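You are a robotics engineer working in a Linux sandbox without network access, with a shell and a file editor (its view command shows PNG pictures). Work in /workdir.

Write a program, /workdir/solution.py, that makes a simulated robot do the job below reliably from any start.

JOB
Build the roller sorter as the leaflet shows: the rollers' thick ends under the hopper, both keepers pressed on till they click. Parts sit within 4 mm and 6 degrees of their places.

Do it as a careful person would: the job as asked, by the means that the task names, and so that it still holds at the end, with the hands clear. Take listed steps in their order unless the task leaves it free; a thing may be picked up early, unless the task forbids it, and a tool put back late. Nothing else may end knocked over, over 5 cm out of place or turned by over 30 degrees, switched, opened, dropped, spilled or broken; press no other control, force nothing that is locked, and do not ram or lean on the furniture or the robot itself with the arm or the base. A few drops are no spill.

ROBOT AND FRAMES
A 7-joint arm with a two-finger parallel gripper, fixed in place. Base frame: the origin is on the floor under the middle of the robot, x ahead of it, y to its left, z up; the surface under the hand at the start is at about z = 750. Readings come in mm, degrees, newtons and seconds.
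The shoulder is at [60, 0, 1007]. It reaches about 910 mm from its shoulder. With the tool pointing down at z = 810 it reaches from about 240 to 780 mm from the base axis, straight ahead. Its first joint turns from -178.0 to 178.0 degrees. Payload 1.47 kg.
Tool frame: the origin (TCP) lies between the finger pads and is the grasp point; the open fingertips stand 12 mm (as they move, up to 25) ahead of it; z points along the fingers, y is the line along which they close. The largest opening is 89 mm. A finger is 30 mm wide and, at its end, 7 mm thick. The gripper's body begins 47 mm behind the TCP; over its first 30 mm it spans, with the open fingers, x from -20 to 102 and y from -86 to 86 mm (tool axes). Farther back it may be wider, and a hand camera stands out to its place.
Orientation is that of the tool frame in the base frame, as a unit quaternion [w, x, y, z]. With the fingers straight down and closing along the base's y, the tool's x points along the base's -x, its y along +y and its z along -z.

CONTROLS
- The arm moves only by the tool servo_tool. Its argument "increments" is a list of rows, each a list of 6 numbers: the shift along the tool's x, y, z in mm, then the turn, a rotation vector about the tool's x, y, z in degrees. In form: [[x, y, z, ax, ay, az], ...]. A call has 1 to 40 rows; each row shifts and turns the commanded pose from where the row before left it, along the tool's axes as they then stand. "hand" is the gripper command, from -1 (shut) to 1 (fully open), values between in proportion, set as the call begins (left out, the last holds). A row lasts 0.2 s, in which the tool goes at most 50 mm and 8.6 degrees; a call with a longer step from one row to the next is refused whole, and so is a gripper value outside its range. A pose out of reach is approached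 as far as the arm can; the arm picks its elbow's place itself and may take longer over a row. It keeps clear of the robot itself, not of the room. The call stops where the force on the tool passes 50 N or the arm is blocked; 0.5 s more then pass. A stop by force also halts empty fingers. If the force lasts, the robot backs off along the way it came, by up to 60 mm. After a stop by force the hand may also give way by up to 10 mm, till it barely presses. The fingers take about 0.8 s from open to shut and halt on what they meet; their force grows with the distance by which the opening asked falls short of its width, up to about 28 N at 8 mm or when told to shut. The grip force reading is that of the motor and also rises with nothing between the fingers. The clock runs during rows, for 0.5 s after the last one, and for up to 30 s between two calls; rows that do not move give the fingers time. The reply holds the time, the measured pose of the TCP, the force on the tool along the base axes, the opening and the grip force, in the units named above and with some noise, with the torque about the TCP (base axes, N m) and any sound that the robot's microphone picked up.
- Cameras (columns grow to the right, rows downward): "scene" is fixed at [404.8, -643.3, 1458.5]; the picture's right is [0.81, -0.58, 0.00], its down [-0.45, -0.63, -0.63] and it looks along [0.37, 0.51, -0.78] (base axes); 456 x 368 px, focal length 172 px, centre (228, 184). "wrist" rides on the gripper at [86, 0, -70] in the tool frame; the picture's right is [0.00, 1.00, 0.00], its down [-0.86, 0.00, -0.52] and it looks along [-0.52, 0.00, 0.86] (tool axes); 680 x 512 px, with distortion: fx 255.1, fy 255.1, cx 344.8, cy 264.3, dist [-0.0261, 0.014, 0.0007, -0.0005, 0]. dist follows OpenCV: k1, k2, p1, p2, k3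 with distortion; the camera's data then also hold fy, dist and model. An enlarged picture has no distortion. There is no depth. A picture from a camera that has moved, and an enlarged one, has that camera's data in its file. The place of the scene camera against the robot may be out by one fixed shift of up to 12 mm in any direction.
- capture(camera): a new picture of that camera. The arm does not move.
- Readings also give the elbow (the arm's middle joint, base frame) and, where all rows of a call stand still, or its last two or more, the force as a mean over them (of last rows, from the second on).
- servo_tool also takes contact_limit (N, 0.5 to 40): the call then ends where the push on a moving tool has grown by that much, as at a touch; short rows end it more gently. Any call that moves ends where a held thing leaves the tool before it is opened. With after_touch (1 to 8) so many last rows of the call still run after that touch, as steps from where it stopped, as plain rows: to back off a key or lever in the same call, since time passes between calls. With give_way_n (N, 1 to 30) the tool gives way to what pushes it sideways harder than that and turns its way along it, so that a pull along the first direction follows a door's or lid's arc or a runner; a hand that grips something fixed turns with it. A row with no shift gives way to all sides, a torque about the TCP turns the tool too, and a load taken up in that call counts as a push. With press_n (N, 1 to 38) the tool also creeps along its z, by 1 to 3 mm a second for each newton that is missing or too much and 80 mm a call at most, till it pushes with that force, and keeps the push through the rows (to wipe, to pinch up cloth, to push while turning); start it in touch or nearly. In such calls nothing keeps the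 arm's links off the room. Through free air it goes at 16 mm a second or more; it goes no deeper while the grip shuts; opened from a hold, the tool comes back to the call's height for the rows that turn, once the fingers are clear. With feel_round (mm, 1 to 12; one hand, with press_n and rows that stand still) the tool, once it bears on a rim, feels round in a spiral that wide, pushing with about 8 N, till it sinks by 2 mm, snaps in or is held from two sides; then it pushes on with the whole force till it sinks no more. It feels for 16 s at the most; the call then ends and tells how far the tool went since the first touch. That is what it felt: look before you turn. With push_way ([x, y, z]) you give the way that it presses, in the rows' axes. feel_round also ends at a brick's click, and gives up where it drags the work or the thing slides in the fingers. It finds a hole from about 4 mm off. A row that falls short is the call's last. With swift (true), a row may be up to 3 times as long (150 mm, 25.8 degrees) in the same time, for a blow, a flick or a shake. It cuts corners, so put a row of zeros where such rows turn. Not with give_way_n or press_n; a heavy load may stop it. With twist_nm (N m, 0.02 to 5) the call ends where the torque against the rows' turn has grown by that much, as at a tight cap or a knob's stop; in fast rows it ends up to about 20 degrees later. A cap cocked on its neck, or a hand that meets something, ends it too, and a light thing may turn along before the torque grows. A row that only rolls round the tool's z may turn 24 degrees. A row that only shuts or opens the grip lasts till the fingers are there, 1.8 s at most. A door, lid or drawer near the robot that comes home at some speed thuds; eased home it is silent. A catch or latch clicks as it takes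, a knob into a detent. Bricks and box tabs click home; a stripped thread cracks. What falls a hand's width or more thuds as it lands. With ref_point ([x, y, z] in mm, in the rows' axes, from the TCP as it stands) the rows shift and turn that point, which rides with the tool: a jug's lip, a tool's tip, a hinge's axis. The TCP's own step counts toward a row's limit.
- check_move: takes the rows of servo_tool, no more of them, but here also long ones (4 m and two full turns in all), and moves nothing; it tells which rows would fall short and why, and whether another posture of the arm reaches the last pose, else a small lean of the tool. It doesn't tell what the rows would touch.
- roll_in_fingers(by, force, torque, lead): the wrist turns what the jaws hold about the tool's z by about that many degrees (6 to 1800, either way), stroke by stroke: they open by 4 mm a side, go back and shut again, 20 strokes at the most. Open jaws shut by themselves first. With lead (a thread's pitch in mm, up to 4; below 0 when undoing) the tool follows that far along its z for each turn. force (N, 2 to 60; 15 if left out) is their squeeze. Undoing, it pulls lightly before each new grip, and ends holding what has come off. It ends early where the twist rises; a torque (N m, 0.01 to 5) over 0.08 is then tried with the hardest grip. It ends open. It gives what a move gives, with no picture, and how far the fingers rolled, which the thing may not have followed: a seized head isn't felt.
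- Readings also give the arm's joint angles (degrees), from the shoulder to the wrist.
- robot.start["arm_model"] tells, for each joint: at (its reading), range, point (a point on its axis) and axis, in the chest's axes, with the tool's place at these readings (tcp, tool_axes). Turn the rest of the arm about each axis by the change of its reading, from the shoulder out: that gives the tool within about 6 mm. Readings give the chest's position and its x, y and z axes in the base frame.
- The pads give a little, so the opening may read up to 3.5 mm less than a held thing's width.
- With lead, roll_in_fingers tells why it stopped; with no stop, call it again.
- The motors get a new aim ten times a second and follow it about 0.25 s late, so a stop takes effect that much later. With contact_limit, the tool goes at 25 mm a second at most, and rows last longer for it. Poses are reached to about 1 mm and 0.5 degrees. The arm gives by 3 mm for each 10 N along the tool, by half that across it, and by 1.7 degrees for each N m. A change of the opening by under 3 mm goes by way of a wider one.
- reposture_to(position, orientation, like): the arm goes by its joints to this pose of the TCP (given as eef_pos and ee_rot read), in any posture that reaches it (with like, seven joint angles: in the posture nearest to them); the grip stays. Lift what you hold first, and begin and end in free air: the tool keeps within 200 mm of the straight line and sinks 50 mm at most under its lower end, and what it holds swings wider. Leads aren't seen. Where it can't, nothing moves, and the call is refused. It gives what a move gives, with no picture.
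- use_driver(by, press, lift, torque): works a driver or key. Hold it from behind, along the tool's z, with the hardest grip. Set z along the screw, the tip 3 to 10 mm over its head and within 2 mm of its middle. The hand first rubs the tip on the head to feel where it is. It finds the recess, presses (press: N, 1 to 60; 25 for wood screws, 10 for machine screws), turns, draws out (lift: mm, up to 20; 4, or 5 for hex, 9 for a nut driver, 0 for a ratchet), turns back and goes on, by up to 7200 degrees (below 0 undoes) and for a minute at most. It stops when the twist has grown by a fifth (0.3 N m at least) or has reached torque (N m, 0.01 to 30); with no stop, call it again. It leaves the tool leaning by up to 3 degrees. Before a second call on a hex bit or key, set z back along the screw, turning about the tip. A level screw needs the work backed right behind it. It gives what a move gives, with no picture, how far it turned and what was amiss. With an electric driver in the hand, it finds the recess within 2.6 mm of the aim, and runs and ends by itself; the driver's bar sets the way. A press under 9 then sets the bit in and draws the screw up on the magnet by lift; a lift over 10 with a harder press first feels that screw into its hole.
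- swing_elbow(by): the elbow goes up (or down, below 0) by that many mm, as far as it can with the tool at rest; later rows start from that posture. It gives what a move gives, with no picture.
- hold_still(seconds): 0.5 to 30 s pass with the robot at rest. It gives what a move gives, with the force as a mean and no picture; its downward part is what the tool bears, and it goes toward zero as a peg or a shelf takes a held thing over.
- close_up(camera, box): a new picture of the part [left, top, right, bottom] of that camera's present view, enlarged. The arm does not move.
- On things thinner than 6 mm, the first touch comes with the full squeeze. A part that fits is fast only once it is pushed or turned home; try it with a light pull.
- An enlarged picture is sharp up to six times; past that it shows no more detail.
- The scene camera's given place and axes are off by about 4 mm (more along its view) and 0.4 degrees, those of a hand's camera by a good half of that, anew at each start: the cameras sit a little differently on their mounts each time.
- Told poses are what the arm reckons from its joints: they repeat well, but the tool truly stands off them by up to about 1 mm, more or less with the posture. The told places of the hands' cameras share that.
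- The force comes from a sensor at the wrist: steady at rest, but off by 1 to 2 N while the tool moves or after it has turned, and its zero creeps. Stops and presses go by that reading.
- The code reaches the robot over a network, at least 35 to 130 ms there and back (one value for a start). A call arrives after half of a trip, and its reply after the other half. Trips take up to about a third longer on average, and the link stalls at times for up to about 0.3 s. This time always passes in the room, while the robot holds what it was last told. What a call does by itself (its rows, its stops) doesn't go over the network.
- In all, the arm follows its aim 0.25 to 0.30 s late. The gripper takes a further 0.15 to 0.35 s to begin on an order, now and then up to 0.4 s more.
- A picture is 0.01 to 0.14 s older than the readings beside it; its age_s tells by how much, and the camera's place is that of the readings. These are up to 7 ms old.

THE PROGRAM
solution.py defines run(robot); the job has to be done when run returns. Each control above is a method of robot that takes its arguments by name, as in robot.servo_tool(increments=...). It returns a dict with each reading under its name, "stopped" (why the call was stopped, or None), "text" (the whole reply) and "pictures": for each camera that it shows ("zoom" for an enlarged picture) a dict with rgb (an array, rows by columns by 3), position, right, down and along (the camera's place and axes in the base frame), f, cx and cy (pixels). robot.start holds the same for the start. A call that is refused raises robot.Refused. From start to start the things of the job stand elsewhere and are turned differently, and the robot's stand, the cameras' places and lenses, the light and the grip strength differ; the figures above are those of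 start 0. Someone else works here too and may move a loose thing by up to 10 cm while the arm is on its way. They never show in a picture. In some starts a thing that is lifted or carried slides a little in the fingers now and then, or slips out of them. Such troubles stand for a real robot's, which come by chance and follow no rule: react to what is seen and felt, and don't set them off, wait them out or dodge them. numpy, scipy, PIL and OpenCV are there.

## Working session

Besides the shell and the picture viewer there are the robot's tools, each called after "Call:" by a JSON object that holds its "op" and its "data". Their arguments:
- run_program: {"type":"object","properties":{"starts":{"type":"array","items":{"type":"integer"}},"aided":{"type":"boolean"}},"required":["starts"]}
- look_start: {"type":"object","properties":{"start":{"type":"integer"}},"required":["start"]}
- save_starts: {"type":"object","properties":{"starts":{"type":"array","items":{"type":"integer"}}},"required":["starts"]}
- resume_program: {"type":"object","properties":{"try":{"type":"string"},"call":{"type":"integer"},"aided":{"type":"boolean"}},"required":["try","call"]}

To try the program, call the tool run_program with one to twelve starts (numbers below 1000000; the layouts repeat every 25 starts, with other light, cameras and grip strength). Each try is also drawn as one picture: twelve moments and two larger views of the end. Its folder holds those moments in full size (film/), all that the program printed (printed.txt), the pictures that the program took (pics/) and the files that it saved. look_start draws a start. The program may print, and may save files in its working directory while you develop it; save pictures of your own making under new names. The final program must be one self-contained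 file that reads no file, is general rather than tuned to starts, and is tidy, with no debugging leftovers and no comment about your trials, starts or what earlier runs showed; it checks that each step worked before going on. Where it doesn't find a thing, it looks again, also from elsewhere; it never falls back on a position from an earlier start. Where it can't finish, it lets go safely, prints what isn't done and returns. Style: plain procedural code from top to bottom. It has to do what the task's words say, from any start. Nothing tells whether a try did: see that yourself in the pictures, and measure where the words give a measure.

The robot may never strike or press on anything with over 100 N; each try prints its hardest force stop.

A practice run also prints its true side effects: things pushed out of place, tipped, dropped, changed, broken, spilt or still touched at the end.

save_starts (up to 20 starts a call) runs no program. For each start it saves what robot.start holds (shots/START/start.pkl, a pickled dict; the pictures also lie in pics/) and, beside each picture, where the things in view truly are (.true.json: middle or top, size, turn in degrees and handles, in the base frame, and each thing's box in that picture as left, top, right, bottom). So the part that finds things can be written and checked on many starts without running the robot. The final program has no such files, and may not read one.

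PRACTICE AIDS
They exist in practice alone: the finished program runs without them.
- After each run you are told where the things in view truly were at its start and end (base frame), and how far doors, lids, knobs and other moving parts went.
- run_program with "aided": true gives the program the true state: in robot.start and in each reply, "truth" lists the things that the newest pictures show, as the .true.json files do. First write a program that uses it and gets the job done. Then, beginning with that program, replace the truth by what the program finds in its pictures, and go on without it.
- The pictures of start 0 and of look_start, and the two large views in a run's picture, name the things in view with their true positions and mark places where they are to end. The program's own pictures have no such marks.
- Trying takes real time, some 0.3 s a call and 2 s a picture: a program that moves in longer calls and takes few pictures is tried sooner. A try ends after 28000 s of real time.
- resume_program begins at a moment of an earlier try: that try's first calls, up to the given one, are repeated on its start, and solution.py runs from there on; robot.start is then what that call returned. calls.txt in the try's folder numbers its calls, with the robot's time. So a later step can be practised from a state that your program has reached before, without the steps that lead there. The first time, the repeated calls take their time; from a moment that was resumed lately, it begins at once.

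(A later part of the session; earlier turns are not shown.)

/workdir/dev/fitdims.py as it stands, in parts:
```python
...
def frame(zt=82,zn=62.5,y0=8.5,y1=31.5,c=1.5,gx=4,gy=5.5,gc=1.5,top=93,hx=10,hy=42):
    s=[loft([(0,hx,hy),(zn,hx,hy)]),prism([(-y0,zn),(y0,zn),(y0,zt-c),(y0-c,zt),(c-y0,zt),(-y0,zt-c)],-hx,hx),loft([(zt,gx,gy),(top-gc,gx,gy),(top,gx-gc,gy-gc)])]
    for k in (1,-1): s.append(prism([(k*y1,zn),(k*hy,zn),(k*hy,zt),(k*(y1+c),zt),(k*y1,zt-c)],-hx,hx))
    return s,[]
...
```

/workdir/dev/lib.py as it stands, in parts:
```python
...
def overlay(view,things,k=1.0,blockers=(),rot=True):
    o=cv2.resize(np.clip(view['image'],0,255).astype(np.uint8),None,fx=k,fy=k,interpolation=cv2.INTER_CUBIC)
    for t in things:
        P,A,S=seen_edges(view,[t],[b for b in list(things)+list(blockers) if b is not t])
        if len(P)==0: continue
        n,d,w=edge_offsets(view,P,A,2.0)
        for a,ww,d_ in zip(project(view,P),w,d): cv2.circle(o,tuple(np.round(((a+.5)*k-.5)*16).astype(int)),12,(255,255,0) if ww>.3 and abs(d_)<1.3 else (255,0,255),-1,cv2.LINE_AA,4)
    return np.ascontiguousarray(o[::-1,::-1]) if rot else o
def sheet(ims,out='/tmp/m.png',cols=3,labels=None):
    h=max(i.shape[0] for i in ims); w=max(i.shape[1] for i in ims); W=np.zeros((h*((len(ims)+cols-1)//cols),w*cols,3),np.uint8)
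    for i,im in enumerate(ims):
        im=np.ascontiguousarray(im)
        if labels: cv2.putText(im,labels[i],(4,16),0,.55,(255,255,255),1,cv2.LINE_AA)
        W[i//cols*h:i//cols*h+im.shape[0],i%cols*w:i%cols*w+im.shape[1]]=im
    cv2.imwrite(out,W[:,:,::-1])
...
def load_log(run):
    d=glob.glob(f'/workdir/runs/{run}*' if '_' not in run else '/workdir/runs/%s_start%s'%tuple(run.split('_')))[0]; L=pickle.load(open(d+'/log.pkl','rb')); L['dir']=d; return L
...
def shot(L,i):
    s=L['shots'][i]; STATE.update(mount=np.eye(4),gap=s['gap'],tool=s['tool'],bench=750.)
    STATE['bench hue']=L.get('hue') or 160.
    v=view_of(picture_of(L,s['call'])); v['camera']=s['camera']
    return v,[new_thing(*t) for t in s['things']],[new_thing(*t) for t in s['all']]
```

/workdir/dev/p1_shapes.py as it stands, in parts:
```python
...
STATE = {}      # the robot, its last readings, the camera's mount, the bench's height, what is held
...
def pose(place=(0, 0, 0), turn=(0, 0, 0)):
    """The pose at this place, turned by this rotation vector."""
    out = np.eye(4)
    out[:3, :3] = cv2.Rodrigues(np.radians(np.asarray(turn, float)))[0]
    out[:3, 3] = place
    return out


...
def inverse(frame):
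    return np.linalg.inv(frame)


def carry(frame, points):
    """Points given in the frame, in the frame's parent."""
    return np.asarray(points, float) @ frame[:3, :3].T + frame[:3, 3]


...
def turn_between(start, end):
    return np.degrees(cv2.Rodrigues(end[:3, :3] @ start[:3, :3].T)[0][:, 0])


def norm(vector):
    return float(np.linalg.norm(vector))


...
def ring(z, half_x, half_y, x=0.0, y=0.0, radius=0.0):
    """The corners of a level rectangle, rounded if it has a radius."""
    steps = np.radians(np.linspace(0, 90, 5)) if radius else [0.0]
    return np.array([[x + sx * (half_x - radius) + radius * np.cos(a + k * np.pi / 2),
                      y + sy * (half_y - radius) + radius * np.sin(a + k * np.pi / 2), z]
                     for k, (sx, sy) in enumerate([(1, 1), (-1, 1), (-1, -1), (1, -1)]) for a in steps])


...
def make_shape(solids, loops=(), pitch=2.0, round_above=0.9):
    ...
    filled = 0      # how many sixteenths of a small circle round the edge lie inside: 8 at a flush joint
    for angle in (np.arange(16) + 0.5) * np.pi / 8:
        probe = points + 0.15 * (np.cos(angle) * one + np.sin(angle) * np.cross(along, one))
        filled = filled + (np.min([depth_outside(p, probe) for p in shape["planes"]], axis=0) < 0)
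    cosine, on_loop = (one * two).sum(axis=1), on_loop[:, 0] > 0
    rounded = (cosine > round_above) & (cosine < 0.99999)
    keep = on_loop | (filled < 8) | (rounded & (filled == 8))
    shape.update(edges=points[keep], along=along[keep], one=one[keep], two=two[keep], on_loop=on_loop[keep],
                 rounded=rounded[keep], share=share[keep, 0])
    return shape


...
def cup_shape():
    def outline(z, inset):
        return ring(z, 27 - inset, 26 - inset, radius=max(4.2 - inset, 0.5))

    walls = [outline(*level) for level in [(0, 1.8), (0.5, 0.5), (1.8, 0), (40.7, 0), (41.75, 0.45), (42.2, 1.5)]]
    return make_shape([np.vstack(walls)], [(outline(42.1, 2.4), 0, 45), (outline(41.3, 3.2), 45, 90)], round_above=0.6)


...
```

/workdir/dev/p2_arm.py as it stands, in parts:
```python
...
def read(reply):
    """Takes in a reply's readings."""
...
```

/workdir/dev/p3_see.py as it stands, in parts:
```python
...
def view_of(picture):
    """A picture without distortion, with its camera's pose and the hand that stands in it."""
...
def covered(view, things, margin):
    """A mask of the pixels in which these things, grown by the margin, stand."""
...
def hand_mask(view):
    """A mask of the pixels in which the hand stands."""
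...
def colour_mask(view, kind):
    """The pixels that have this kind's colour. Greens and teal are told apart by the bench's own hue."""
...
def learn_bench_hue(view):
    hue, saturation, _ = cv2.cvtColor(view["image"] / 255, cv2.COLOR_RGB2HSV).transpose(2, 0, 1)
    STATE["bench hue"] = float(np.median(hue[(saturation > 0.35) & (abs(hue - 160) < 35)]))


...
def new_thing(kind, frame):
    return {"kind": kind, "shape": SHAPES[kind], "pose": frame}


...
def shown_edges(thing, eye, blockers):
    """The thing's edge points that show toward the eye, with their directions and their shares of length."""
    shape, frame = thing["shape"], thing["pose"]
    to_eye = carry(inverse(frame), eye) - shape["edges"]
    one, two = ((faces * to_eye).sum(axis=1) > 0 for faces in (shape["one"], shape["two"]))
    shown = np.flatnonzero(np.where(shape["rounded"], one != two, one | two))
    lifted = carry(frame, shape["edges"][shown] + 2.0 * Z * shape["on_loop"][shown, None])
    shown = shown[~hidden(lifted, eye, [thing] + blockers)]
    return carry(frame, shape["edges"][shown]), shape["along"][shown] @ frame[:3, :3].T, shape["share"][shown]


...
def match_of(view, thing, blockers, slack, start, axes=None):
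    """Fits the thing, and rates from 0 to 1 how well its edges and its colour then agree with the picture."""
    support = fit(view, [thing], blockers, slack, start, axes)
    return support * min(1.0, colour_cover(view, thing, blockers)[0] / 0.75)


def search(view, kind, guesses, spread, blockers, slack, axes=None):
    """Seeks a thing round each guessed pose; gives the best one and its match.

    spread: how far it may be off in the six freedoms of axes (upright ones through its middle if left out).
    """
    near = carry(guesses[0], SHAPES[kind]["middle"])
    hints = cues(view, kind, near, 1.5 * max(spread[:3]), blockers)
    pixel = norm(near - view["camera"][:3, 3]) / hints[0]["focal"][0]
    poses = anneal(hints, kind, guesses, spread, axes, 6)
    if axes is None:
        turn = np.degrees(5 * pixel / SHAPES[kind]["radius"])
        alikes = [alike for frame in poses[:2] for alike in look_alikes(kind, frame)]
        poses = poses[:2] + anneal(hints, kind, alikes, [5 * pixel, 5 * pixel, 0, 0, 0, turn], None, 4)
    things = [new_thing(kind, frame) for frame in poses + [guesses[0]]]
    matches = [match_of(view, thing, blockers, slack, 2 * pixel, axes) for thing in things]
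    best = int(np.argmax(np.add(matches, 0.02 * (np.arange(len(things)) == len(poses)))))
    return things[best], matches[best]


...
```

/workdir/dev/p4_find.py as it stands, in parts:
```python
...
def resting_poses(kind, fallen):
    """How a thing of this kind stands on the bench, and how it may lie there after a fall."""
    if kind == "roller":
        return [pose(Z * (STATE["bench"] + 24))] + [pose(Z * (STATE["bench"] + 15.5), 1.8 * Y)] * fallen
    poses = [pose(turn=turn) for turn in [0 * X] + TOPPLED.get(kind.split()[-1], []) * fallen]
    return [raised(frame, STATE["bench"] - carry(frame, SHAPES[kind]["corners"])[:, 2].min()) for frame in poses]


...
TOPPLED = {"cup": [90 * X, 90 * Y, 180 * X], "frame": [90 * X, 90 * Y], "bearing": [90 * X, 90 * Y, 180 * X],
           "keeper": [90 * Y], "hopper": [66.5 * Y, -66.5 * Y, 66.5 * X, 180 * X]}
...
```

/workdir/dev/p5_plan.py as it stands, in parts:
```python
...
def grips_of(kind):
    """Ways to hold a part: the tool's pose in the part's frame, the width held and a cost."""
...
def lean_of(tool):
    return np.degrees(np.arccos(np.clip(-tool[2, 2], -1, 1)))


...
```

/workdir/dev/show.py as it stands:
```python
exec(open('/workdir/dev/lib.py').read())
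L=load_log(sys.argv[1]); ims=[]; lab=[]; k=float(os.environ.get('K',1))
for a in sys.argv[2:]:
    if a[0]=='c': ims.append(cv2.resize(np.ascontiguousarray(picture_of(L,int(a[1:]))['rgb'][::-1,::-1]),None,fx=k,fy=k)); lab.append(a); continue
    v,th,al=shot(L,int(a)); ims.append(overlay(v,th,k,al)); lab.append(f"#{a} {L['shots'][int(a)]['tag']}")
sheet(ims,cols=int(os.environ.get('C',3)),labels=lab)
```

Call:
{"op": "run_program", "data": {"starts": [125,126,128], "aided": true}}

```text
start 125: the program ran to its end; ended at 128 s after 77 calls; force stops 0; side effects: rs red is still touched; picture: runs/008_start125/film.png
truly, at the start (base frame, mm): sorter bed middle [499.0, -9.0, 817.0], turned 132.0 degrees; red catch cup middle [719.0, -376.0, 771.0], turned -24.0 degrees; green catch cup middle [702.0, -56.0, 771.0], turned 63.0 degrees; yellow catch cup middle [419.0, -383.0, 771.0], turned -156.0 degrees; end frame middle [582.0, 230.0, 796.0], turned -69.0 degrees; bronze bearing middle [661.0, 217.0, 760.0], turned -97.0 degrees; bronze bearing middle [666.0, 285.0, 760.0], turned -47.0 degrees; end frame middle [480.0, 249.0, 796.0], turned -86.0 degrees; bronze bearing middle [343.0, 179.0, 760.0], turned 96.0 degrees; bronze bearing middle [563.0, 335.0, 760.0], turned -38.0 degrees; stepped roller middle [599.0, -232.0, 773.0], turned 94.0 degrees; stepped roller middle [604.0, -293.0, 773.0], turned 94.0 degrees; blue hopper middle [829.0, 271.0, 772.0], turned -51.0 degrees; orange keeper middle [363.0, 343.0, 756.0], turned -128.0 degrees; orange keeper middle [510.0, 436.0, 756.0], turned 156.0 degrees
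truly, at the end (base frame, mm): sorter bed middle [499.0, -9.0, 817.0], turned 132.0 degrees; red catch cup middle [546.0, -62.0, 808.0], turned -47.0 degrees; green catch cup middle [702.0, -56.0, 771.0], turned 63.0 degrees; yellow catch cup middle [419.0, -383.0, 771.0], turned -156.0 degrees; bronze bearing middle [661.0, 217.0, 760.0], turned -97.0 degrees; bronze bearing middle [666.0, 285.0, 760.0], turned -47.0 degrees; end frame middle [480.0, 249.0, 796.0], turned -86.0 degrees; bronze bearing middle [343.0, 179.0, 760.0], turned 96.0 degrees; stepped roller middle [599.0, -232.0, 773.0], turned 94.0 degrees; stepped roller middle [604.0, -293.0, 773.0], turned 94.0 degrees; blue hopper middle [829.0, 271.0, 772.0], turned -51.0 degrees; orange keeper middle [363.0, 343.0, 756.0], turned -128.0 degrees; roller rest middle [608.0, -261.0, 763.0], turned 4.0 degrees; leaflet middle [893.0, -23.0, 883.0], turned -91.0 degrees
un)(Recorder(robot))
         ~~~~~~~~~~~~~~~~~~~~~~~~~~~~~^^^^^^^^^^^^^^^^^
  File "solution.py", line 1568, in run
    finish(STEPS if settle_camera() else [])
    ~~~~~~^^^^^^^^^^^^^^^^^^^^^^^^^^^^^^^^^^
  File "solution.py", line 1573, in finish
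    while left and build_in(*left[0]):
                   ~~~~~~~~^^^^^^^^^^
  File "solution.py", line 1638, in build_in
    return _build_in(kind, place)
  File "solution.py", line 1556, in build_in
    free_hand()
    ~~~~~~~~~^^
  File "solution.py", line 1391, in free_hand
    for stop in stops_at(thing, spot, held_pose()[2, 2] < 0.8)]
                ~~~~~~~~^^^^^^^^^^^^^^^^^^^^^^^^^^^^^^^^^^^^^^
  File "solution.py", line 1073, in stops_at
    rests = resting_poses(kind, True)[-1:] if kind == "roller" else resting_poses(kind, toppled)
                                                                    ~~~~~~~~~~~~~^^^^^^^^^^^^^^^
  File "solution.py", line 798, in resting_poses
    poses = [pose(turn=turn) for turn in [0 * X] + TOPPLED.get(kind.split()[-1], []) * fallen]
                                                   ~~~~~~~~~~~~~~~~~~~~~~~~~~~~~~~~~~^~~~~~~~
TypeError: can't multiply sequence by non-int of type 'numpy.bool'

calls 77 cpu 47 61 NOT SEATED red|77 ASIDE red cup

start 126: the program ran to its end; ended at 147 s after 97 calls; force stops 0; side effects: rs red is still touched; picture: runs/008_start126/film.png
truly, at the start (base frame, mm): sorter bed middle [553.0, -79.0, 817.0], turned 180.0 degrees; red catch cup middle [643.0, -502.0, 771.0], turned -14.0 degrees; green catch cup middle [441.0, -340.0, 771.0], turned -54.0 degrees; yellow catch cup middle [744.0, -137.0, 771.0], turned 97.0 degrees; end frame middle [647.0, 172.0, 796.0], turned -86.0 degrees; bronze bearing middle [765.0, 327.0, 760.0], turned 150.0 degrees; bronze bearing middle [705.0, 110.0, 760.0], turned 160.0 degrees; end frame middle [612.0, 241.0, 796.0], turned -63.0 degrees; bronze bearing middle [592.0, 319.0, 760.0], turned -49.0 degrees; bronze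 bearing middle [556.0, 382.0, 760.0], turned 171.0 degrees; stepped roller middle [723.0, -244.0, 773.0], turned 74.0 degrees; stepped roller middle [707.0, -304.0, 773.0], turned 74.0 degrees; blue hopper middle [786.0, 98.0, 772.0], turned -15.0 degrees; orange keeper middle [768.0, -15.0, 756.0], turned 155.0 degrees; orange keeper middle [588.0, 94.0, 756.0], turned 159.0 degrees
truly, at the end (base frame, mm): sorter bed middle [553.0, -79.0, 817.0], turned 180.0 degrees; red catch cup middle [617.0, -64.0, 809.0], turned 0.0 degrees; green catch cup middle [441.0, -340.0, 771.0], turned -54.0 degrees; yellow catch cup middle [744.0, -137.0, 771.0], turned 97.0 degrees; end frame middle [647.0, 172.0, 796.0], turned -86.0 degrees; end frame middle [612.0, 241.0, 796.0], turned -63.0 degrees; bronze bearing middle [592.0, 319.0, 760.0], turned -49.0 degrees; bronze bearing middle [556.0, 382.0, 760.0], turned 171.0 degrees; stepped roller middle [723.0, -244.0, 773.0], turned 74.0 degrees; stepped roller middle [707.0, -304.0, 773.0], turned 74.0 degrees; blue hopper middle [786.0, 98.0, 772.0], turned -15.0 degrees; orange keeper middle [768.0, -15.0, 756.0], turned 155.0 degrees; orange keeper middle [588.0, 94.0, 756.0], turned 159.0 degrees; roller rest middle [721.0, -275.0, 763.0], turned -16.0 degrees; leaflet middle [982.0, -10.0, 883.0], turned -90.0 degrees
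un)(Recorder(robot))
         ~~~~~~~~~~~~~~~~~~~~~~~~~~~~~^^^^^^^^^^^^^^^^^
  File "solution.py", line 1568, in run
    finish(STEPS if settle_camera() else [])
    ~~~~~~^^^^^^^^^^^^^^^^^^^^^^^^^^^^^^^^^^
  File "solution.py", line 1573, in finish
    while left and build_in(*left[0]):
                   ~~~~~~~~^^^^^^^^^^
  File "solution.py", line 1638, in build_in
    return _build_in(kind, place)
  File "solution.py", line 1556, in build_in
    free_hand()
    ~~~~~~~~~^^
  File "solution.py", line 1391, in free_hand
    for stop in stops_at(thing, spot, held_pose()[2, 2] < 0.8)]
                ~~~~~~~~^^^^^^^^^^^^^^^^^^^^^^^^^^^^^^^^^^^^^^
  File "solution.py", line 1073, in stops_at
    rests = resting_poses(kind, True)[-1:] if kind == "roller" else resting_poses(kind, toppled)
                                                                    ~~~~~~~~~~~~~^^^^^^^^^^^^^^^
  File "solution.py", line 798, in resting_poses
    poses = [pose(turn=turn) for turn in [0 * X] + TOPPLED.get(kind.split()[-1], []) * fallen]
                                                   ~~~~~~~~~~~~~~~~~~~~~~~~~~~~~~~~~~^~~~~~~~
TypeError: can't multiply sequence by non-int of type 'numpy.bool'

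calls 97 cpu 61 50 REFUSED reposture_to it|59 STUCK red cup|65 STUCK red cup|71 STUCK red cup|77 STUCK red cup|83 STUCK red cup|89 STUCK red cup|95 STUCK red cup|97 ASIDE red cup

start 128: the program ran to its end; ended at 292 s after 192 calls; force stops 0; side effects: none; picture: runs/008_start128/film.png
truly, at the start (base frame, mm): sorter bed middle [563.0, 2.0, 817.0], turned -86.0 degrees; red catch cup middle [726.0, -421.0, 771.0], turned -115.0 degrees; green catch cup middle [378.0, -388.0, 771.0], turned 8.0 degrees; yellow catch cup middle [620.0, -368.0, 771.0], turned 108.0 degrees; end frame middle [534.0, 232.0, 796.0], turned -88.0 degrees; bronze bearing middle [463.0, 418.0, 760.0], turned -163.0 degrees; bronze bearing middle [385.0, 261.0, 760.0], turned 54.0 degrees; end frame middle [402.0, 152.0, 796.0], turned -70.0 degrees; bronze bearing middle [777.0, 387.0, 760.0], turned 178.0 degrees; bronze bearing middle [678.0, 256.0, 760.0], turned -111.0 degrees; stepped roller middle [591.0, -210.0, 773.0], turned 100.0 degrees; stepped roller middle [601.0, -271.0, 773.0], turned 100.0 degrees; blue hopper middle [741.0, 148.0, 772.0], turned -69.0 degrees; orange keeper middle [422.0, 338.0, 756.0], turned -112.0 degrees; orange keeper middle [755.0, 273.0, 756.0], turned 121.0 degrees
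truly, at the end (base frame, mm): sorter bed middle [563.0, 2.0, 817.0], turned -86.0 degrees; red catch cup middle [558.0, 65.0, 779.0], turned -86.0 degrees; green catch cup middle [562.0, 2.0, 779.0], turned -86.0 degrees; yellow catch cup middle [567.0, -60.0, 779.0], turned 94.0 degrees; end frame middle [555.0, 114.0, 805.0], turned -86.0 degrees; bronze bearing middle [463.0, 418.0, 760.0], turned -163.0 degrees; bronze bearing middle [536.0, 113.0, 830.0], turned 94.0 degrees; end frame middle [570.0, -109.0, 805.0], turned -86.0 degrees; bronze bearing middle [575.0, 116.0, 830.0], turned -86.0 degrees; stepped roller middle [591.0, -210.0, 773.0], turned 100.0 degrees; stepped roller middle [601.0, -271.0, 773.0], turned 100.0 degrees; blue hopper middle [741.0, 148.0, 772.0], turned -69.0 degrees; orange keeper middle [422.0, 338.0, 756.0], turned -112.0 degrees; orange keeper middle [755.0, 273.0, 756.0], turned 121.0 degrees; roller rest middle [602.0, -239.0, 763.0], turned 10.0 degrees; leaflet middle [916.0, 16.0, 883.0], turned -90.0 degrees
on.py", line 1568, in run
    finish(STEPS if settle_camera() else [])
    ~~~~~~^^^^^^^^^^^^^^^^^^^^^^^^^^^^^^^^^^
  File "solution.py", line 1573, in finish
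    while left and build_in(*left[0]):
                   ~~~~~~~~^^^^^^^^^^
  File "solution.py", line 1638, in build_in
    return _build_in(kind, place)
  File "solution.py", line 1551, in build_in
    goal, is_seat = fetch(kind, seats, banned) or (None, False)
                    ~~~~~^^^^^^^^^^^^^^^^^^^^^
  File "solution.py", line 1300, in fetch
    planned = plan(thing, seats, banned)
  File "solution.py", line 1095, in plan
    stops = stops_at(thing, spot, thing["pose"][2, 2] < 0.8)
  File "solution.py", line 1073, in stops_at
    rests = resting_poses(kind, True)[-1:] if kind == "roller" else resting_poses(kind, toppled)
                                                                    ~~~~~~~~~~~~~^^^^^^^^^^^^^^^
  File "solution.py", line 798, in resting_poses
    poses = [pose(turn=turn) for turn in [0 * X] + TOPPLED.get(kind.split()[-1], []) * fallen]
                                                   ~~~~~~~~~~~~~~~~~~~~~~~~~~~~~~~~~~^~~~~~~~
TypeError: can't multiply sequence by non-int of type 'numpy.bool'

calls 192 cpu 65
```

```bash
cd /workdir; sed -n '/STEP/,$p' runs/008_start125/notes.txt | cut -c1-170; echo; sed -n '/STEP/,$p' runs/008_start126/notes.txt | cut -c1-200 | head -32
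```

```text
41 STEP red cup (-63, 0, 8)
41 plan red cup 52 30.01 29.97 True [ 701.8  -367.75  797.15]
41 travel 2 960.00 862.15 [-31.43  41.81   1.61  86.55   6.16  21.94 -11.92]
43 locate 1.00 red cup@[ 719.1 -376.5  772.7]y156.5 #23
46 down [-0.04 -0.04  0.08] [0.1 0.  0.3]
47 shut 52.00 52 [ 0.  -0.2  0.3]
48 lifted 52.00 [-0.1  0.  -0.3]
48 travel 2 941.08 941.08 [  9.75  -8.77  -8.05 137.91 -40.89  37.41  79.42]
52 sorter 0.81 bed@[498.8  -9.5 818.5]y132.4 #24
53 held 0.84 [-0.3   0.31  0.13] [ 0.05  3.45 -0.06] red cup@[542.1 -56.7 815.6]y132.6 #25
53 seat 0.98 bed@[498.7  -9.6 818.3]y132.4 #26
53 off [-1.05 -0.3  35.27] [-2.48 -2.48  0.22]
55 held 0.89 [ 0.3  -0.1   0.03] [-0.09  0.04 -0.06] red cup@[541.7 -56.4 793.8]y132.6 #27
55 seat 0.96 bed@[498.7  -9.9 818.3]y132.4 #28
55 off [-0.33 -0.39 13.49] [ 0.07 -0.15  0.22]
57 lowered 2.37 [-0.3 -0.6  1.4] 0
58 held 0.98 [0.22 0.49 0.  ] [ 0.   -3.17  0.02] red cup@[541.6 -56.3 781.7]y132.4 #29
58 seat 0.91 bed@[498.5  -9.8 818.3]y132.4 #30
58 off [-0.42 -0.52  1.45] [ 1.8   1.85 -0.03]
61 after 0.52 [ 0.46 -0.69  2.66] [5.89 3.28 0.22] red cup@[541.1 -55.5 782.9]y132.7 #31
61 NOT SEATED red cup@[541.1 -55.5 782.9]y132.7
61 travel 2 941.08 941.08 [  2.79  -7.59  -3.18 135.59 -26.79  37.95  66.71]
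67 down [ 0.25 -0.37 -0.61] [ 0.  -0.3 -0.1]
68 shut 52.00 52 [-0.1 -0.1  0. ]
69 lifted 52.00 [ 0.  -0.2 -0.4]
69 travel 2 941.08 941.08 [  9.71  -8.6   -7.95 137.63 -40.15  37.65  78.86]
73 sorter 0.79 bed@[499.   -9.5 818.1]y132.3 #32
74 held 0.51 [-1.11 -0.11 -4.31] [-0.16 -5.33  0.32] red cup@[537.3 -53.  816.3]y132.1 #33
74 seat 0.91 bed@[498.8  -9.6 818.3]y132.4 #34
74 off [ 5.07  0.77 35.92] [ 4.15  3.42 -0.34]
76 held 0.43 [-0.14 -0.46  0.35] [ 0.03 -1.25 -0.01] red cup@[541.8 -56.2 792.4]y132.4 #35
76 seat 0.84 bed@[498.5  -9.7 818.4]y132.4 #36
76 off [-1.02 -0.18 12.8 ] [-0.37 -0.13 -0.03]
77 ASIDE red cup@[541.7 -56.8 793.1]y132.4

41 STEP red cup (-63, 0, 8)
41 plan red cup 54 45.03 45.01 True [ 644.93 -491.6   792.17]
41 travel 2 960.00 857.17 [-25.67  64.16  -8.36  47.58 -41.21  62.65 -86.45]
43 locate 0.79 red cup@[ 642.1 -502.2  771.3]y165.7 #24
46 down [-0.03  0.24 -1.  ] [ 0.   0.1 -0.1]
47 shut 54.10 54 [-0.1  0.2 -0.2]
48 lifted 54.10 [ 0.1 -0.1 -0.6]
48 travel 3 940.31 940.31 [ 11.85  23.37  -3.02  98.43 -45.39  73.6  -61.17]
50 REFUSED reposture_to it found no way there; nothing moved
53 sorter 0.88 bed@[552.1 -79.  818.2]y179.8 #25
54 held 0.85 [ 1.84 -1.36  0.12] [ 0.29 -2.53 -0.07] red cup@[614.6 -79.  813.3]y179.5 #26
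54 seat 0.95 bed@[552.4 -79.1 818.2]y179.7 #27
54 off [ 0.73 -0.45 33.11] [-2.71  0.16 -0.22]
56 held 0.66 [-4.58 -0.9   1.54] [ 0.08 -3.64 -0.06] red cup@[614.1 -84.8 795.1]y179.6 #28
56 seat 0.90 bed@[552.4 -79.1 818.5]y179.6 #29
56 off [ 1.11  5.41 14.61] [-3.56  0.12 -0.04]
58 lowered 8.83 [-1.3  0.6  1.7] 0
59 held 0.55 [-2.22  1.25  1.4 ] [-0.   -0.3   0.01] red cup@[615.5 -80.2 789.7]y179.4 #30
59 seat 0.79 bed@[552.5 -79.  818.2]y179.7 #31
59 off [-0.    0.86  9.58] [-0.59  0.07 -0.21]
59 STUCK red cup@[615.5 -80.2 789.7]y179.4
62 held 0.64 [-0.02  0.08 -0.49] [-0.03  0.15  0.04] red cup@[615.7 -78.9 792.6]y179.7 #32
62 seat 0.85 bed@[552.4 -79.  818.3]y179.7 #33
62 off [-0.31 -0.38 12.34] [0.09 0.27 0.  ]
64 lowered 9.71 [-1.   0.2  1.3] 0
65 held 0.67 [ 1.59  0.49 -0.93] [ 0.05 -0.09 -0.03] red cup@[616.  -77.7 789.7]y179.7 #34
65 seat 0.81 bed@[552.6 -79.  818.3]y179.7 #35
65 off [-0.43 -1.6   9.52] [0.08 0.24 0.02]
65 STUCK red cup@[616.  -77.7 789.7]y179.7
68 held 0.68 [ 0.4   0.14 -0.76] [-0.03 -0.05  0.02] red cup@[615.6 -78.5 792.3]y179.8 #36
68 seat 0.90 bed@[552.5 -78.9 818.4]y179.7 #37
68 off [-0.18 -0.7  11.89] [0.06 0.25 0.12]
```

```bash
cd /workdir; export OMP_NUM_THREADS=1; K=0.9 C=2 python3 dev/show.py 008_125 25 29 31 33; cp /tmp/m.png /tmp/m1.png; K=0.9 C=2 python3 dev/show.py 008_126 24 26 28 32
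```

```text
(no output)
```

View /tmp/m1.png

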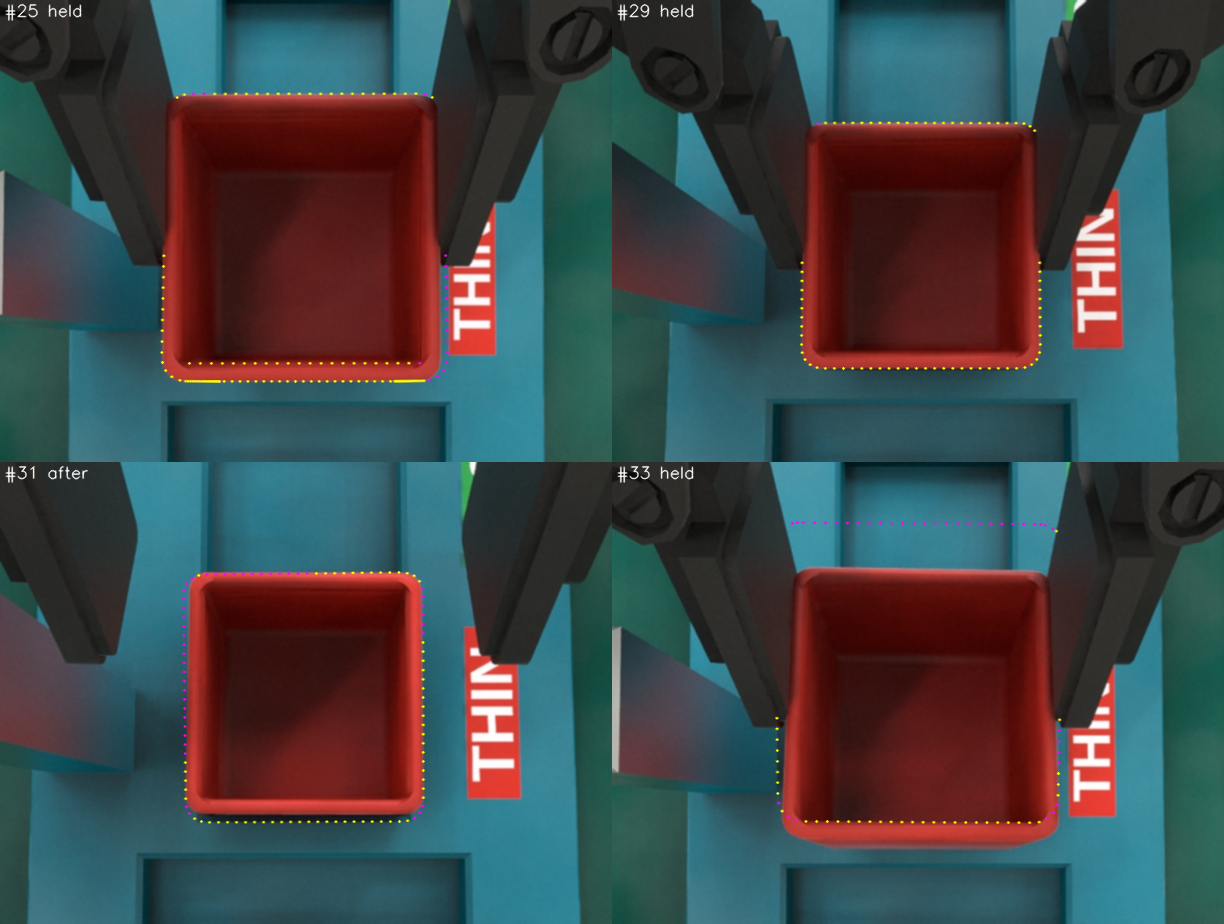

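View /tmp/m.png

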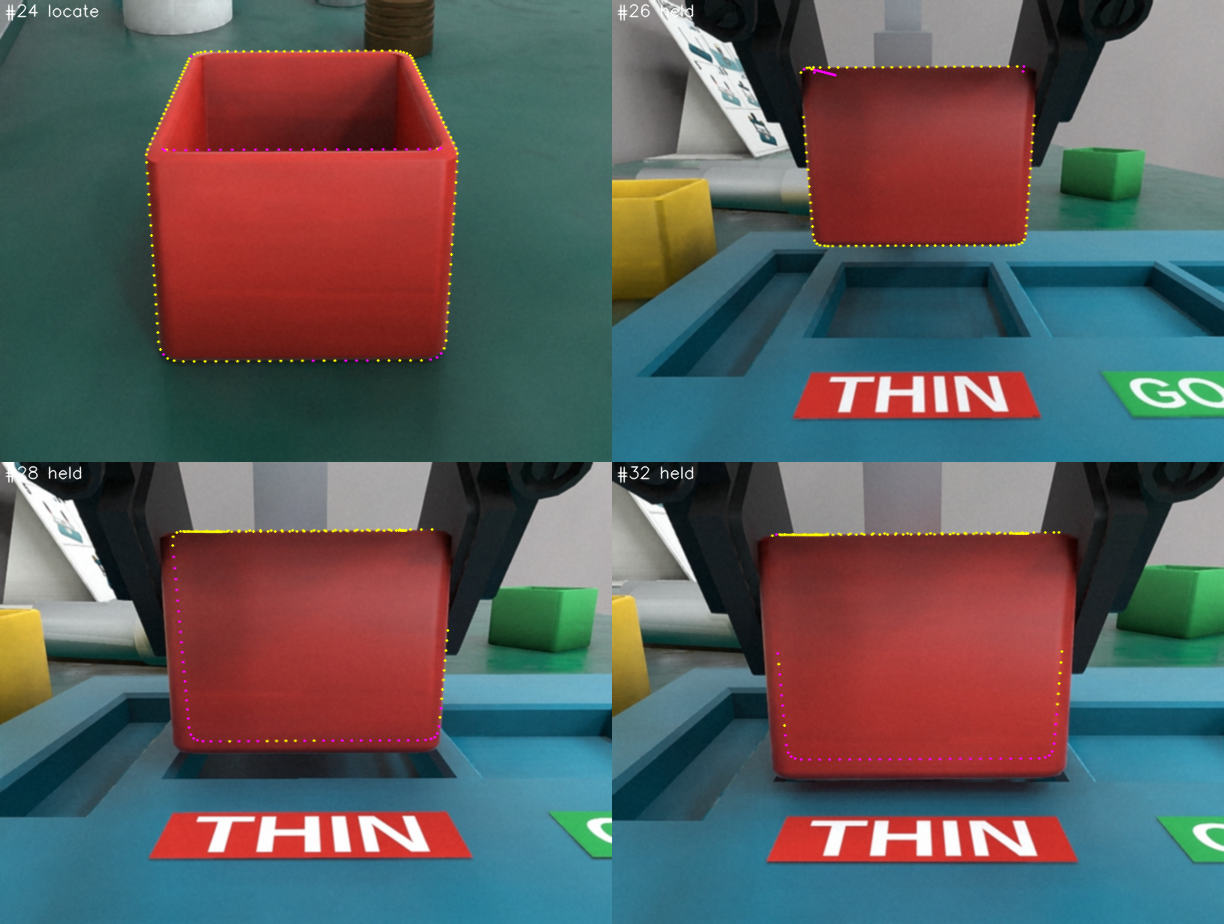

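```bash
cd /workdir; export OMP_NUM_THREADS=1; python3 - <<'E'
def sub(f,a,b):
    s=open(f).read(); assert s.count(a)==1,(f,a,s.count(a)); open(f,'w').write(s.replace(a,b))
sub('dev/p4_find.py','''        return [pose(Z * (STATE["bench"] + 24))] + [pose(Z * (STATE["bench"] + 15.5), 1.8 * Y)] * fallen
    poses = [pose(turn=turn) for turn in [0 * X] + TOPPLED.get(kind.split()[-1], []) * fallen]''','''        return [pose(Z * (STATE["bench"] + 24))] + ([pose(Z * (STATE["bench"] + 15.5), 1.8 * Y)] if fallen else [])
    poses = [pose()] + [pose(turn=turn) for turn in TOPPLED.get(kind.split()[-1], []) if fallen]''')
sub('dev/p1_shapes.py','''[(outline(42.1, 2.4), 0, 45), (outline(41.3, 3.2), 45, 90)], round_above=0.6)''','''[(ring(41.6, 23.5, 22.5), 0, 0)], round_above=0.6)''')
sub('dev/p1_shapes.py','''[(0, 1.8), (0.5, 0.5), (1.8, 0), (40.7, 0), (41.75, 0.45), (42.2, 1.5)]''','''[(0, 1.5), (0.45, 0.45), (1.5, 0), (40.5, 0), (41.55, 0.45), (42, 1.5)]''')
sub('dev/p1_shapes.py','''rounded=rounded[keep], share=share[keep, 0])''','''rounded=rounded[keep], share=share[keep, 0], pitch=pitch)''')
sub('dev/p3_see.py','''    return carry(frame, shape["edges"][shown]), shape["along"][shown] @ frame[:3, :3].T, shape["share"][shown]
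''','''    rays, share = to_eye[shown], shape["share"][shown]
    rays = rays / np.linalg.norm(rays, axis=1)[:, None] * norm(to_eye.mean(axis=0))
    pairs = cKDTree(rays).query_pairs(0.5 * shape["pitch"], output_type="ndarray")
    crowd = share + np.bincount(pairs.ravel(), share[pairs[:, ::-1].ravel()], len(share))
    return carry(frame, shape["edges"][shown]), shape["along"][shown] @ frame[:3, :3].T, share / np.maximum(crowd, 1)
''')
sub('dev/p3_see.py','''with their directions and their shares of length."""''','''with their directions and weights (less where they crowd)."""''')
sub('dev/p3_see.py','''def search(view''','''def spill_of(view, thing):
    """The share of a narrow band round the thing that still has its colour."""
    band = covered(view, [thing], 4.0) & ~covered(view, [thing], 0.8) & ~hand_mask(view)
    return colour_mask(view, thing["kind"])[band].sum() / (band.sum() + 1)


def search(view''')
sub('dev/p3_see.py','''    best = int(np.argmax(np.add(matches, 0.02 * (np.arange(len(things)) == len(poses)))))
''','''    best = int(np.argmax([match - spill_of(view, thing) for thing, match in zip(things, matches)]))
''')
E
cat > /tmp/h.py <<'E'
exec(open('/workdir/dev/lib.py').read())
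def held_cases(runs):
    for run in runs:
        L=load_log(run); R=L['replies']; ref=None
        if not L.get('hue'):
            STATE.update(mount=np.eye(4),gap=88.8,tool=np.eye(4)); learn_bench_hue(view_of(L['start']['pictures']['wrist'])); L['hue']=STATE['bench hue']
        for i,s in enumerate(L['shots']):
            if s['tag']=='locate':
                c=next((j for j in range(s['call'],min(len(R),s['call']+8)) if R[j][1].get('hand')==-1),None)
                if c is None: continue
                STATE['clicks']=0; read(R[c][2]); T=s['things'][0][1]; H=inverse(STATE['tool'])@T
                k=s['things'][0][0]; G=min(grips_of(k),key=lambda g:norm(g['tool'][:3,3]-inverse(H)[:3,3])+norm(turn_between(g['tool'],inverse(H))))
                N=inverse(G['tool']); d=H@inverse(N); ref=pose(d[:3,3]*[1,0,1],turn_between(np.eye(4),d)*[0,1,0])@N; n=0
            if s['tag']=='after': ref=None
            if s['tag']=='held' and ref is not None and n<2:
                n+=1; v,th,al=shot(L,i); yield run,i,v,th[0]['kind'],ref,al,s['tool']
E
cat > /tmp/t4.py <<'E'
exec(open('/tmp/h.py').read())
ims=[];lab=[]
for run,i,v,k,ref,al,tool in held_cases(sys.argv[1:]):
    out=f'{run} #{i} {k:10s} lean {lean_of(tool):.0f}'
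    for slack in [(.15,.4,.15,.1,.15,.1),(3,1,2,.4,3,.4)]:
        t=new_thing(k,tool@ref); m=match_of(v,t,al,slack,1.2,tool); d=inverse(tool)@t['pose']@inverse(ref)
        out+=f' | {m:.2f} sp {spill_of(v,t):.2f} {d[:3,3].round(1)} {turn_between(np.eye(4),d).round(1)}'
        if slack[0]<1 and m<.8: ims.append(overlay(v,[t],.62,al)); lab.append(f'{run} {i} {m:.2f}')
    print(out)
if ims: sheet(ims[:12],labels=lab)
E
python3 /tmp/t4.py 007_100 008_125 008_126 008_128
```

```text
007_100 #23 red cup    lean 30 | 0.29 sp 0.05 [-0.2 -0.   0.2] [-0. -0.  0.] | 0.45 sp 0.05 [-0.9 -0.   0.7] [-0.1  0.4  0. ]
007_100 #25 red cup    lean 30 | 0.53 sp 0.00 [-0.3  0.3  0. ] [-0.  0.  0.] | 0.62 sp 0.00 [-0.7  0.3  0.2] [-0.2  1.7  0. ]
007_100 #36 green cup  lean 0 | 0.42 sp 0.03 [ 0.1 -0.   0.2] [-0.  0.  0.] | 0.61 sp 0.02 [-1.1  0.4  1.4] [-0.2 -0.8 -0. ]
007_100 #38 green cup  lean 0 | 0.42 sp 0.00 [-0.1 -0.1 -0.2] [ 0.  -0.1  0. ] | 0.45 sp 0.00 [-1.2  0.1  0.9] [ 0.  -0.9  0.1]
007_100 #47 yellow cup lean 0 | 0.39 sp 0.03 [-0.4  0.4 -0.3] [-0.  -0.3  0. ] | 0.57 sp 0.03 [-0.3  0.5  0.1] [ 0.3 -1.3  0.1]
007_100 #49 yellow cup lean 12 | 0.33 sp 0.01 [ 0.1 -0.1  0. ] [-0.  -0.2  0. ] | 0.44 sp 0.01 [-0.6  0.1  0.9] [ 0.3 -1.3 -0. ]
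007_100 #58 frame      lean 0 | 0.53 sp 0.00 [-0.  -0.7  0.3] [-0.  0.  0.] | 0.56 sp 0.00 [-0.2 -0.5  0.5] [-0.1  0.  -0.3]
007_100 #60 frame      lean 1 | 0.93 sp 0.00 [ 0.1 -0.6  0.1] [-0.  0. -0.] | 0.94 sp 0.00 [ 0.  -0.5  0.2] [-0.1  0.  -0.1]
007_100 #71 frame      lean 1 | 0.87 sp 0.00 [ 0.2 -0.6 -0.1] [-0.1  0.  -0. ] | 0.91 sp 0.00 [ 0.3 -0.6 -0.2] [-0.5  0.  -0.1]
007_100 #73 frame      lean 1 | 0.87 sp 0.00 [ 0.3 -0.7  0.1] [-0.1  0.2 -0. ] | 0.92 sp 0.00 [ 0.7 -0.7 -0.1] [-0.3  0.  -0.1]
007_100 #82 bearing    lean 0 | 0.77 sp 0.00 [ 0.3 -0.2  0.5] [ 0.   0.2 -0. ] | 0.87 sp 0.00 [-0.6 -0.   1.4] [ 0.1  0.6 -0. ]
007_100 #84 bearing    lean 1 | 0.73 sp 0.06 [ 0.  -0.2  0. ] [ 0. -0. -0.] | 0.76 sp 0.06 [ 0.  -0.2  0.2] [ 0.1 -0.6 -0. ]
007_100 #95 bearing    lean 0 | 0.83 sp 0.02 [ 0.2 -0.6  0.4] [0.  0.1 0. ] | 0.86 sp 0.02 [-0.7 -0.6  1.3] [-0.   0.5  0.1]
007_100 #97 bearing    lean 11 | 0.74 sp 0.12 [ 0.  -0.1  0.1] [-0. -0.  0.] | 0.88 sp 0.10 [-0.7 -0.   1. ] [-0.1 -0.5  0.1]
007_100 #108 bearing    lean 1 | 0.94 sp 0.00 [ 0.1 -0.4  0. ] [ 0.   0.2 -0. ] | 0.86 sp 0.00 [ 0.8 -0.4 -0.4] [ 0.1 -0.7 -0.1]
007_100 #110 bearing    lean 4 | 0.90 sp 0.11 [ 0.  -0.4  0.1] [ 0.   0.1 -0. ] | 0.91 sp 0.11 [ 0.2 -0.4  0.1] [ 0.1 -0.5  0. ]
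007_100 #121 bearing    lean 1 | 0.76 sp 0.08 [ 0.1 -0.4  0.2] [ 0.  0. -0.] | 0.85 sp 0.08 [-0.2 -0.4  0.7] [ 0.1 -0.8 -0.1]
007_100 #123 bearing    lean 0 | 0.89 sp 0.47 [ 0.2 -0.2  0.3] [ 0.  0. -0.] | 0.88 sp 0.47 [ 0.  -0.1  0.7] [ 0.3 -0.5 -0.2]
007_100 #130 roller     lean 0 | 0.68 sp 0.08 [ 0.2 -0.3 -0.2] [ 0.   0.1 -0. ] | 0.73 sp 0.08 [ 0.  -0.3  1.2] [ 0.1  1.1 -0. ]
007_100 #132 roller     lean 0 | 0.73 sp 0.02 [ 0.   0.3 -0. ] [ 0.   0.2 -0.1] | 0.76 sp 0.02 [-0.3  0.4  0.5] [ 0.   1.  -0.2]
008_125 #25 red cup    lean 30 | 0.66 sp 0.06 [0.1 0.3 0.1] [ 0.  0. -0.] | 0.69 sp 0.06 [-0.   0.4 -0. ] [0.1 1.7 0.1]
008_125 #27 red cup    lean 26 | 0.57 sp 0.00 [ 0.3 -0.1  0.2] [-0.  0. -0.] | 0.61 sp 0.00 [ 0.4  0.3 -0.1] [-0.1  1.4  0.1]
008_126 #26 red cup    lean 45 | 0.58 sp 0.03 [0.2 0.4 0.4] [ 0.  -0.1 -0. ] | 0.59 sp 0.03 [-0.2  0.3  1.1] [0.3 1.  0. ]
008_126 #28 red cup    lean 42 | 0.51 sp 0.00 [-0.3 -0.7 -0. ] [ 0.1 -0.1 -0.1] | 0.77 sp 0.00 [ 0.1 -0.6 -1.2] [ 0.2 -2.8 -0.3]
008_128 #26 red cup    lean 30 | 0.56 sp 0.00 [0.4 0.2 0. ] [ 0.   0.3 -0. ] | 0.64 sp 0.00 [ 1.6  0.1 -0.5] [ 0.1 -0.7 -0.2]
008_128 #28 red cup    lean 30 | 0.57 sp 0.15 [0.3 0.3 0.1] [ 0.   0.2 -0. ] | 0.69 sp 0.15 [1.1 0.3 0.1] [ 0.1 -0.7 -0.2]
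008_128 #35 green cup  lean 0 | 0.40 sp 0.03 [-0.2  0.5  0.1] [ 0.  -0.2 -0. ] | 0.60 sp 0.03 [-0.4  0.6  0.1] [ 0.3 -1.1  0.1]
008_128 #37 green cup  lean 1 | 0.59 sp 0.00 [-0.3  0.4 -0.2] [ 0.  -0.1 -0. ] | 0.68 sp 0.00 [ 0.1  0.4 -0. ] [ 0.2 -1.  -0. ]
008_128 #44 yellow cup lean 0 | 0.42 sp 0.03 [0.3 0.5 0.2] [-0.   0.2  0.1] | 0.50 sp 0.03 [-0.3  0.1 -0.1] [-0.7  1.9  0.3]
008_128 #46 yellow cup lean 0 | 0.56 sp 0.00 [0.  0.6 0.3] [-0.   0.1 -0. ] | 0.68 sp 0.00 [0.5 0.6 0.7] [ 0.1 -1.2 -0. ]
008_128 #53 frame      lean 0 | 0.96 sp 0.00 [-0.1 -0.3  0.1] [ 0.  -0.1 -0. ] | 0.96 sp 0.00 [-0.1 -0.3  0.2] [ 0.1 -0.1 -0. ]
008_128 #55 frame      lean 0 | 0.96 sp 0.00 [-0.3 -0.  -0.1] [ 0.  -0.1 -0. ] | 0.96 sp 0.00 [-0.4 -0.  -0. ] [ 0.  -0.1 -0. ]
008_128 #62 frame      lean 0 | 0.93 sp 0.00 [-0.1 -0.5  0.4] [ 0.1  0.  -0. ] | 0.94 sp 0.00 [-0.3 -0.5  0.6] [ 0.2  0.  -0. ]
008_128 #64 frame      lean 0 | 0.93 sp 0.00 [-0.  -0.1 -0.3] [ 0.1 -0.  -0.1] | 0.93 sp 0.00 [ 0.1 -0.1 -0.4] [ 0.1 -0.1 -0.1]
008_128 #71 bearing    lean 0 | 0.97 sp 0.00 [-0.2 -0.2 -0.2] [ 0.   0.1 -0. ] | 0.94 sp 0.00 [ 0.4 -0.2 -0.5] [-0. -1. -0.]
008_128 #73 bearing    lean 1 | 0.97 sp 0.01 [-0.1 -0.1 -0.1] [ 0.   0.1 -0. ] | 0.87 sp 0.01 [ 0.4 -0.1 -0.3] [ 0.  -0.7 -0.1]
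008_128 #80 bearing    lean 0 | 0.97 sp 0.00 [ 0.  -0.4  0.1] [ 0.   0.1 -0. ] | 0.98 sp 0.00 [ 0.2 -0.4  0.3] [ 0.  -1.  -0.2]
008_128 #82 bearing    lean 1 | 0.98 sp 0.04 [-0.1 -0.5 -0. ] [ 0.   0.1 -0. ] | 0.92 sp 0.04 [ 0.  -0.5  0.1] [-0.  -0.8 -0.1]
```

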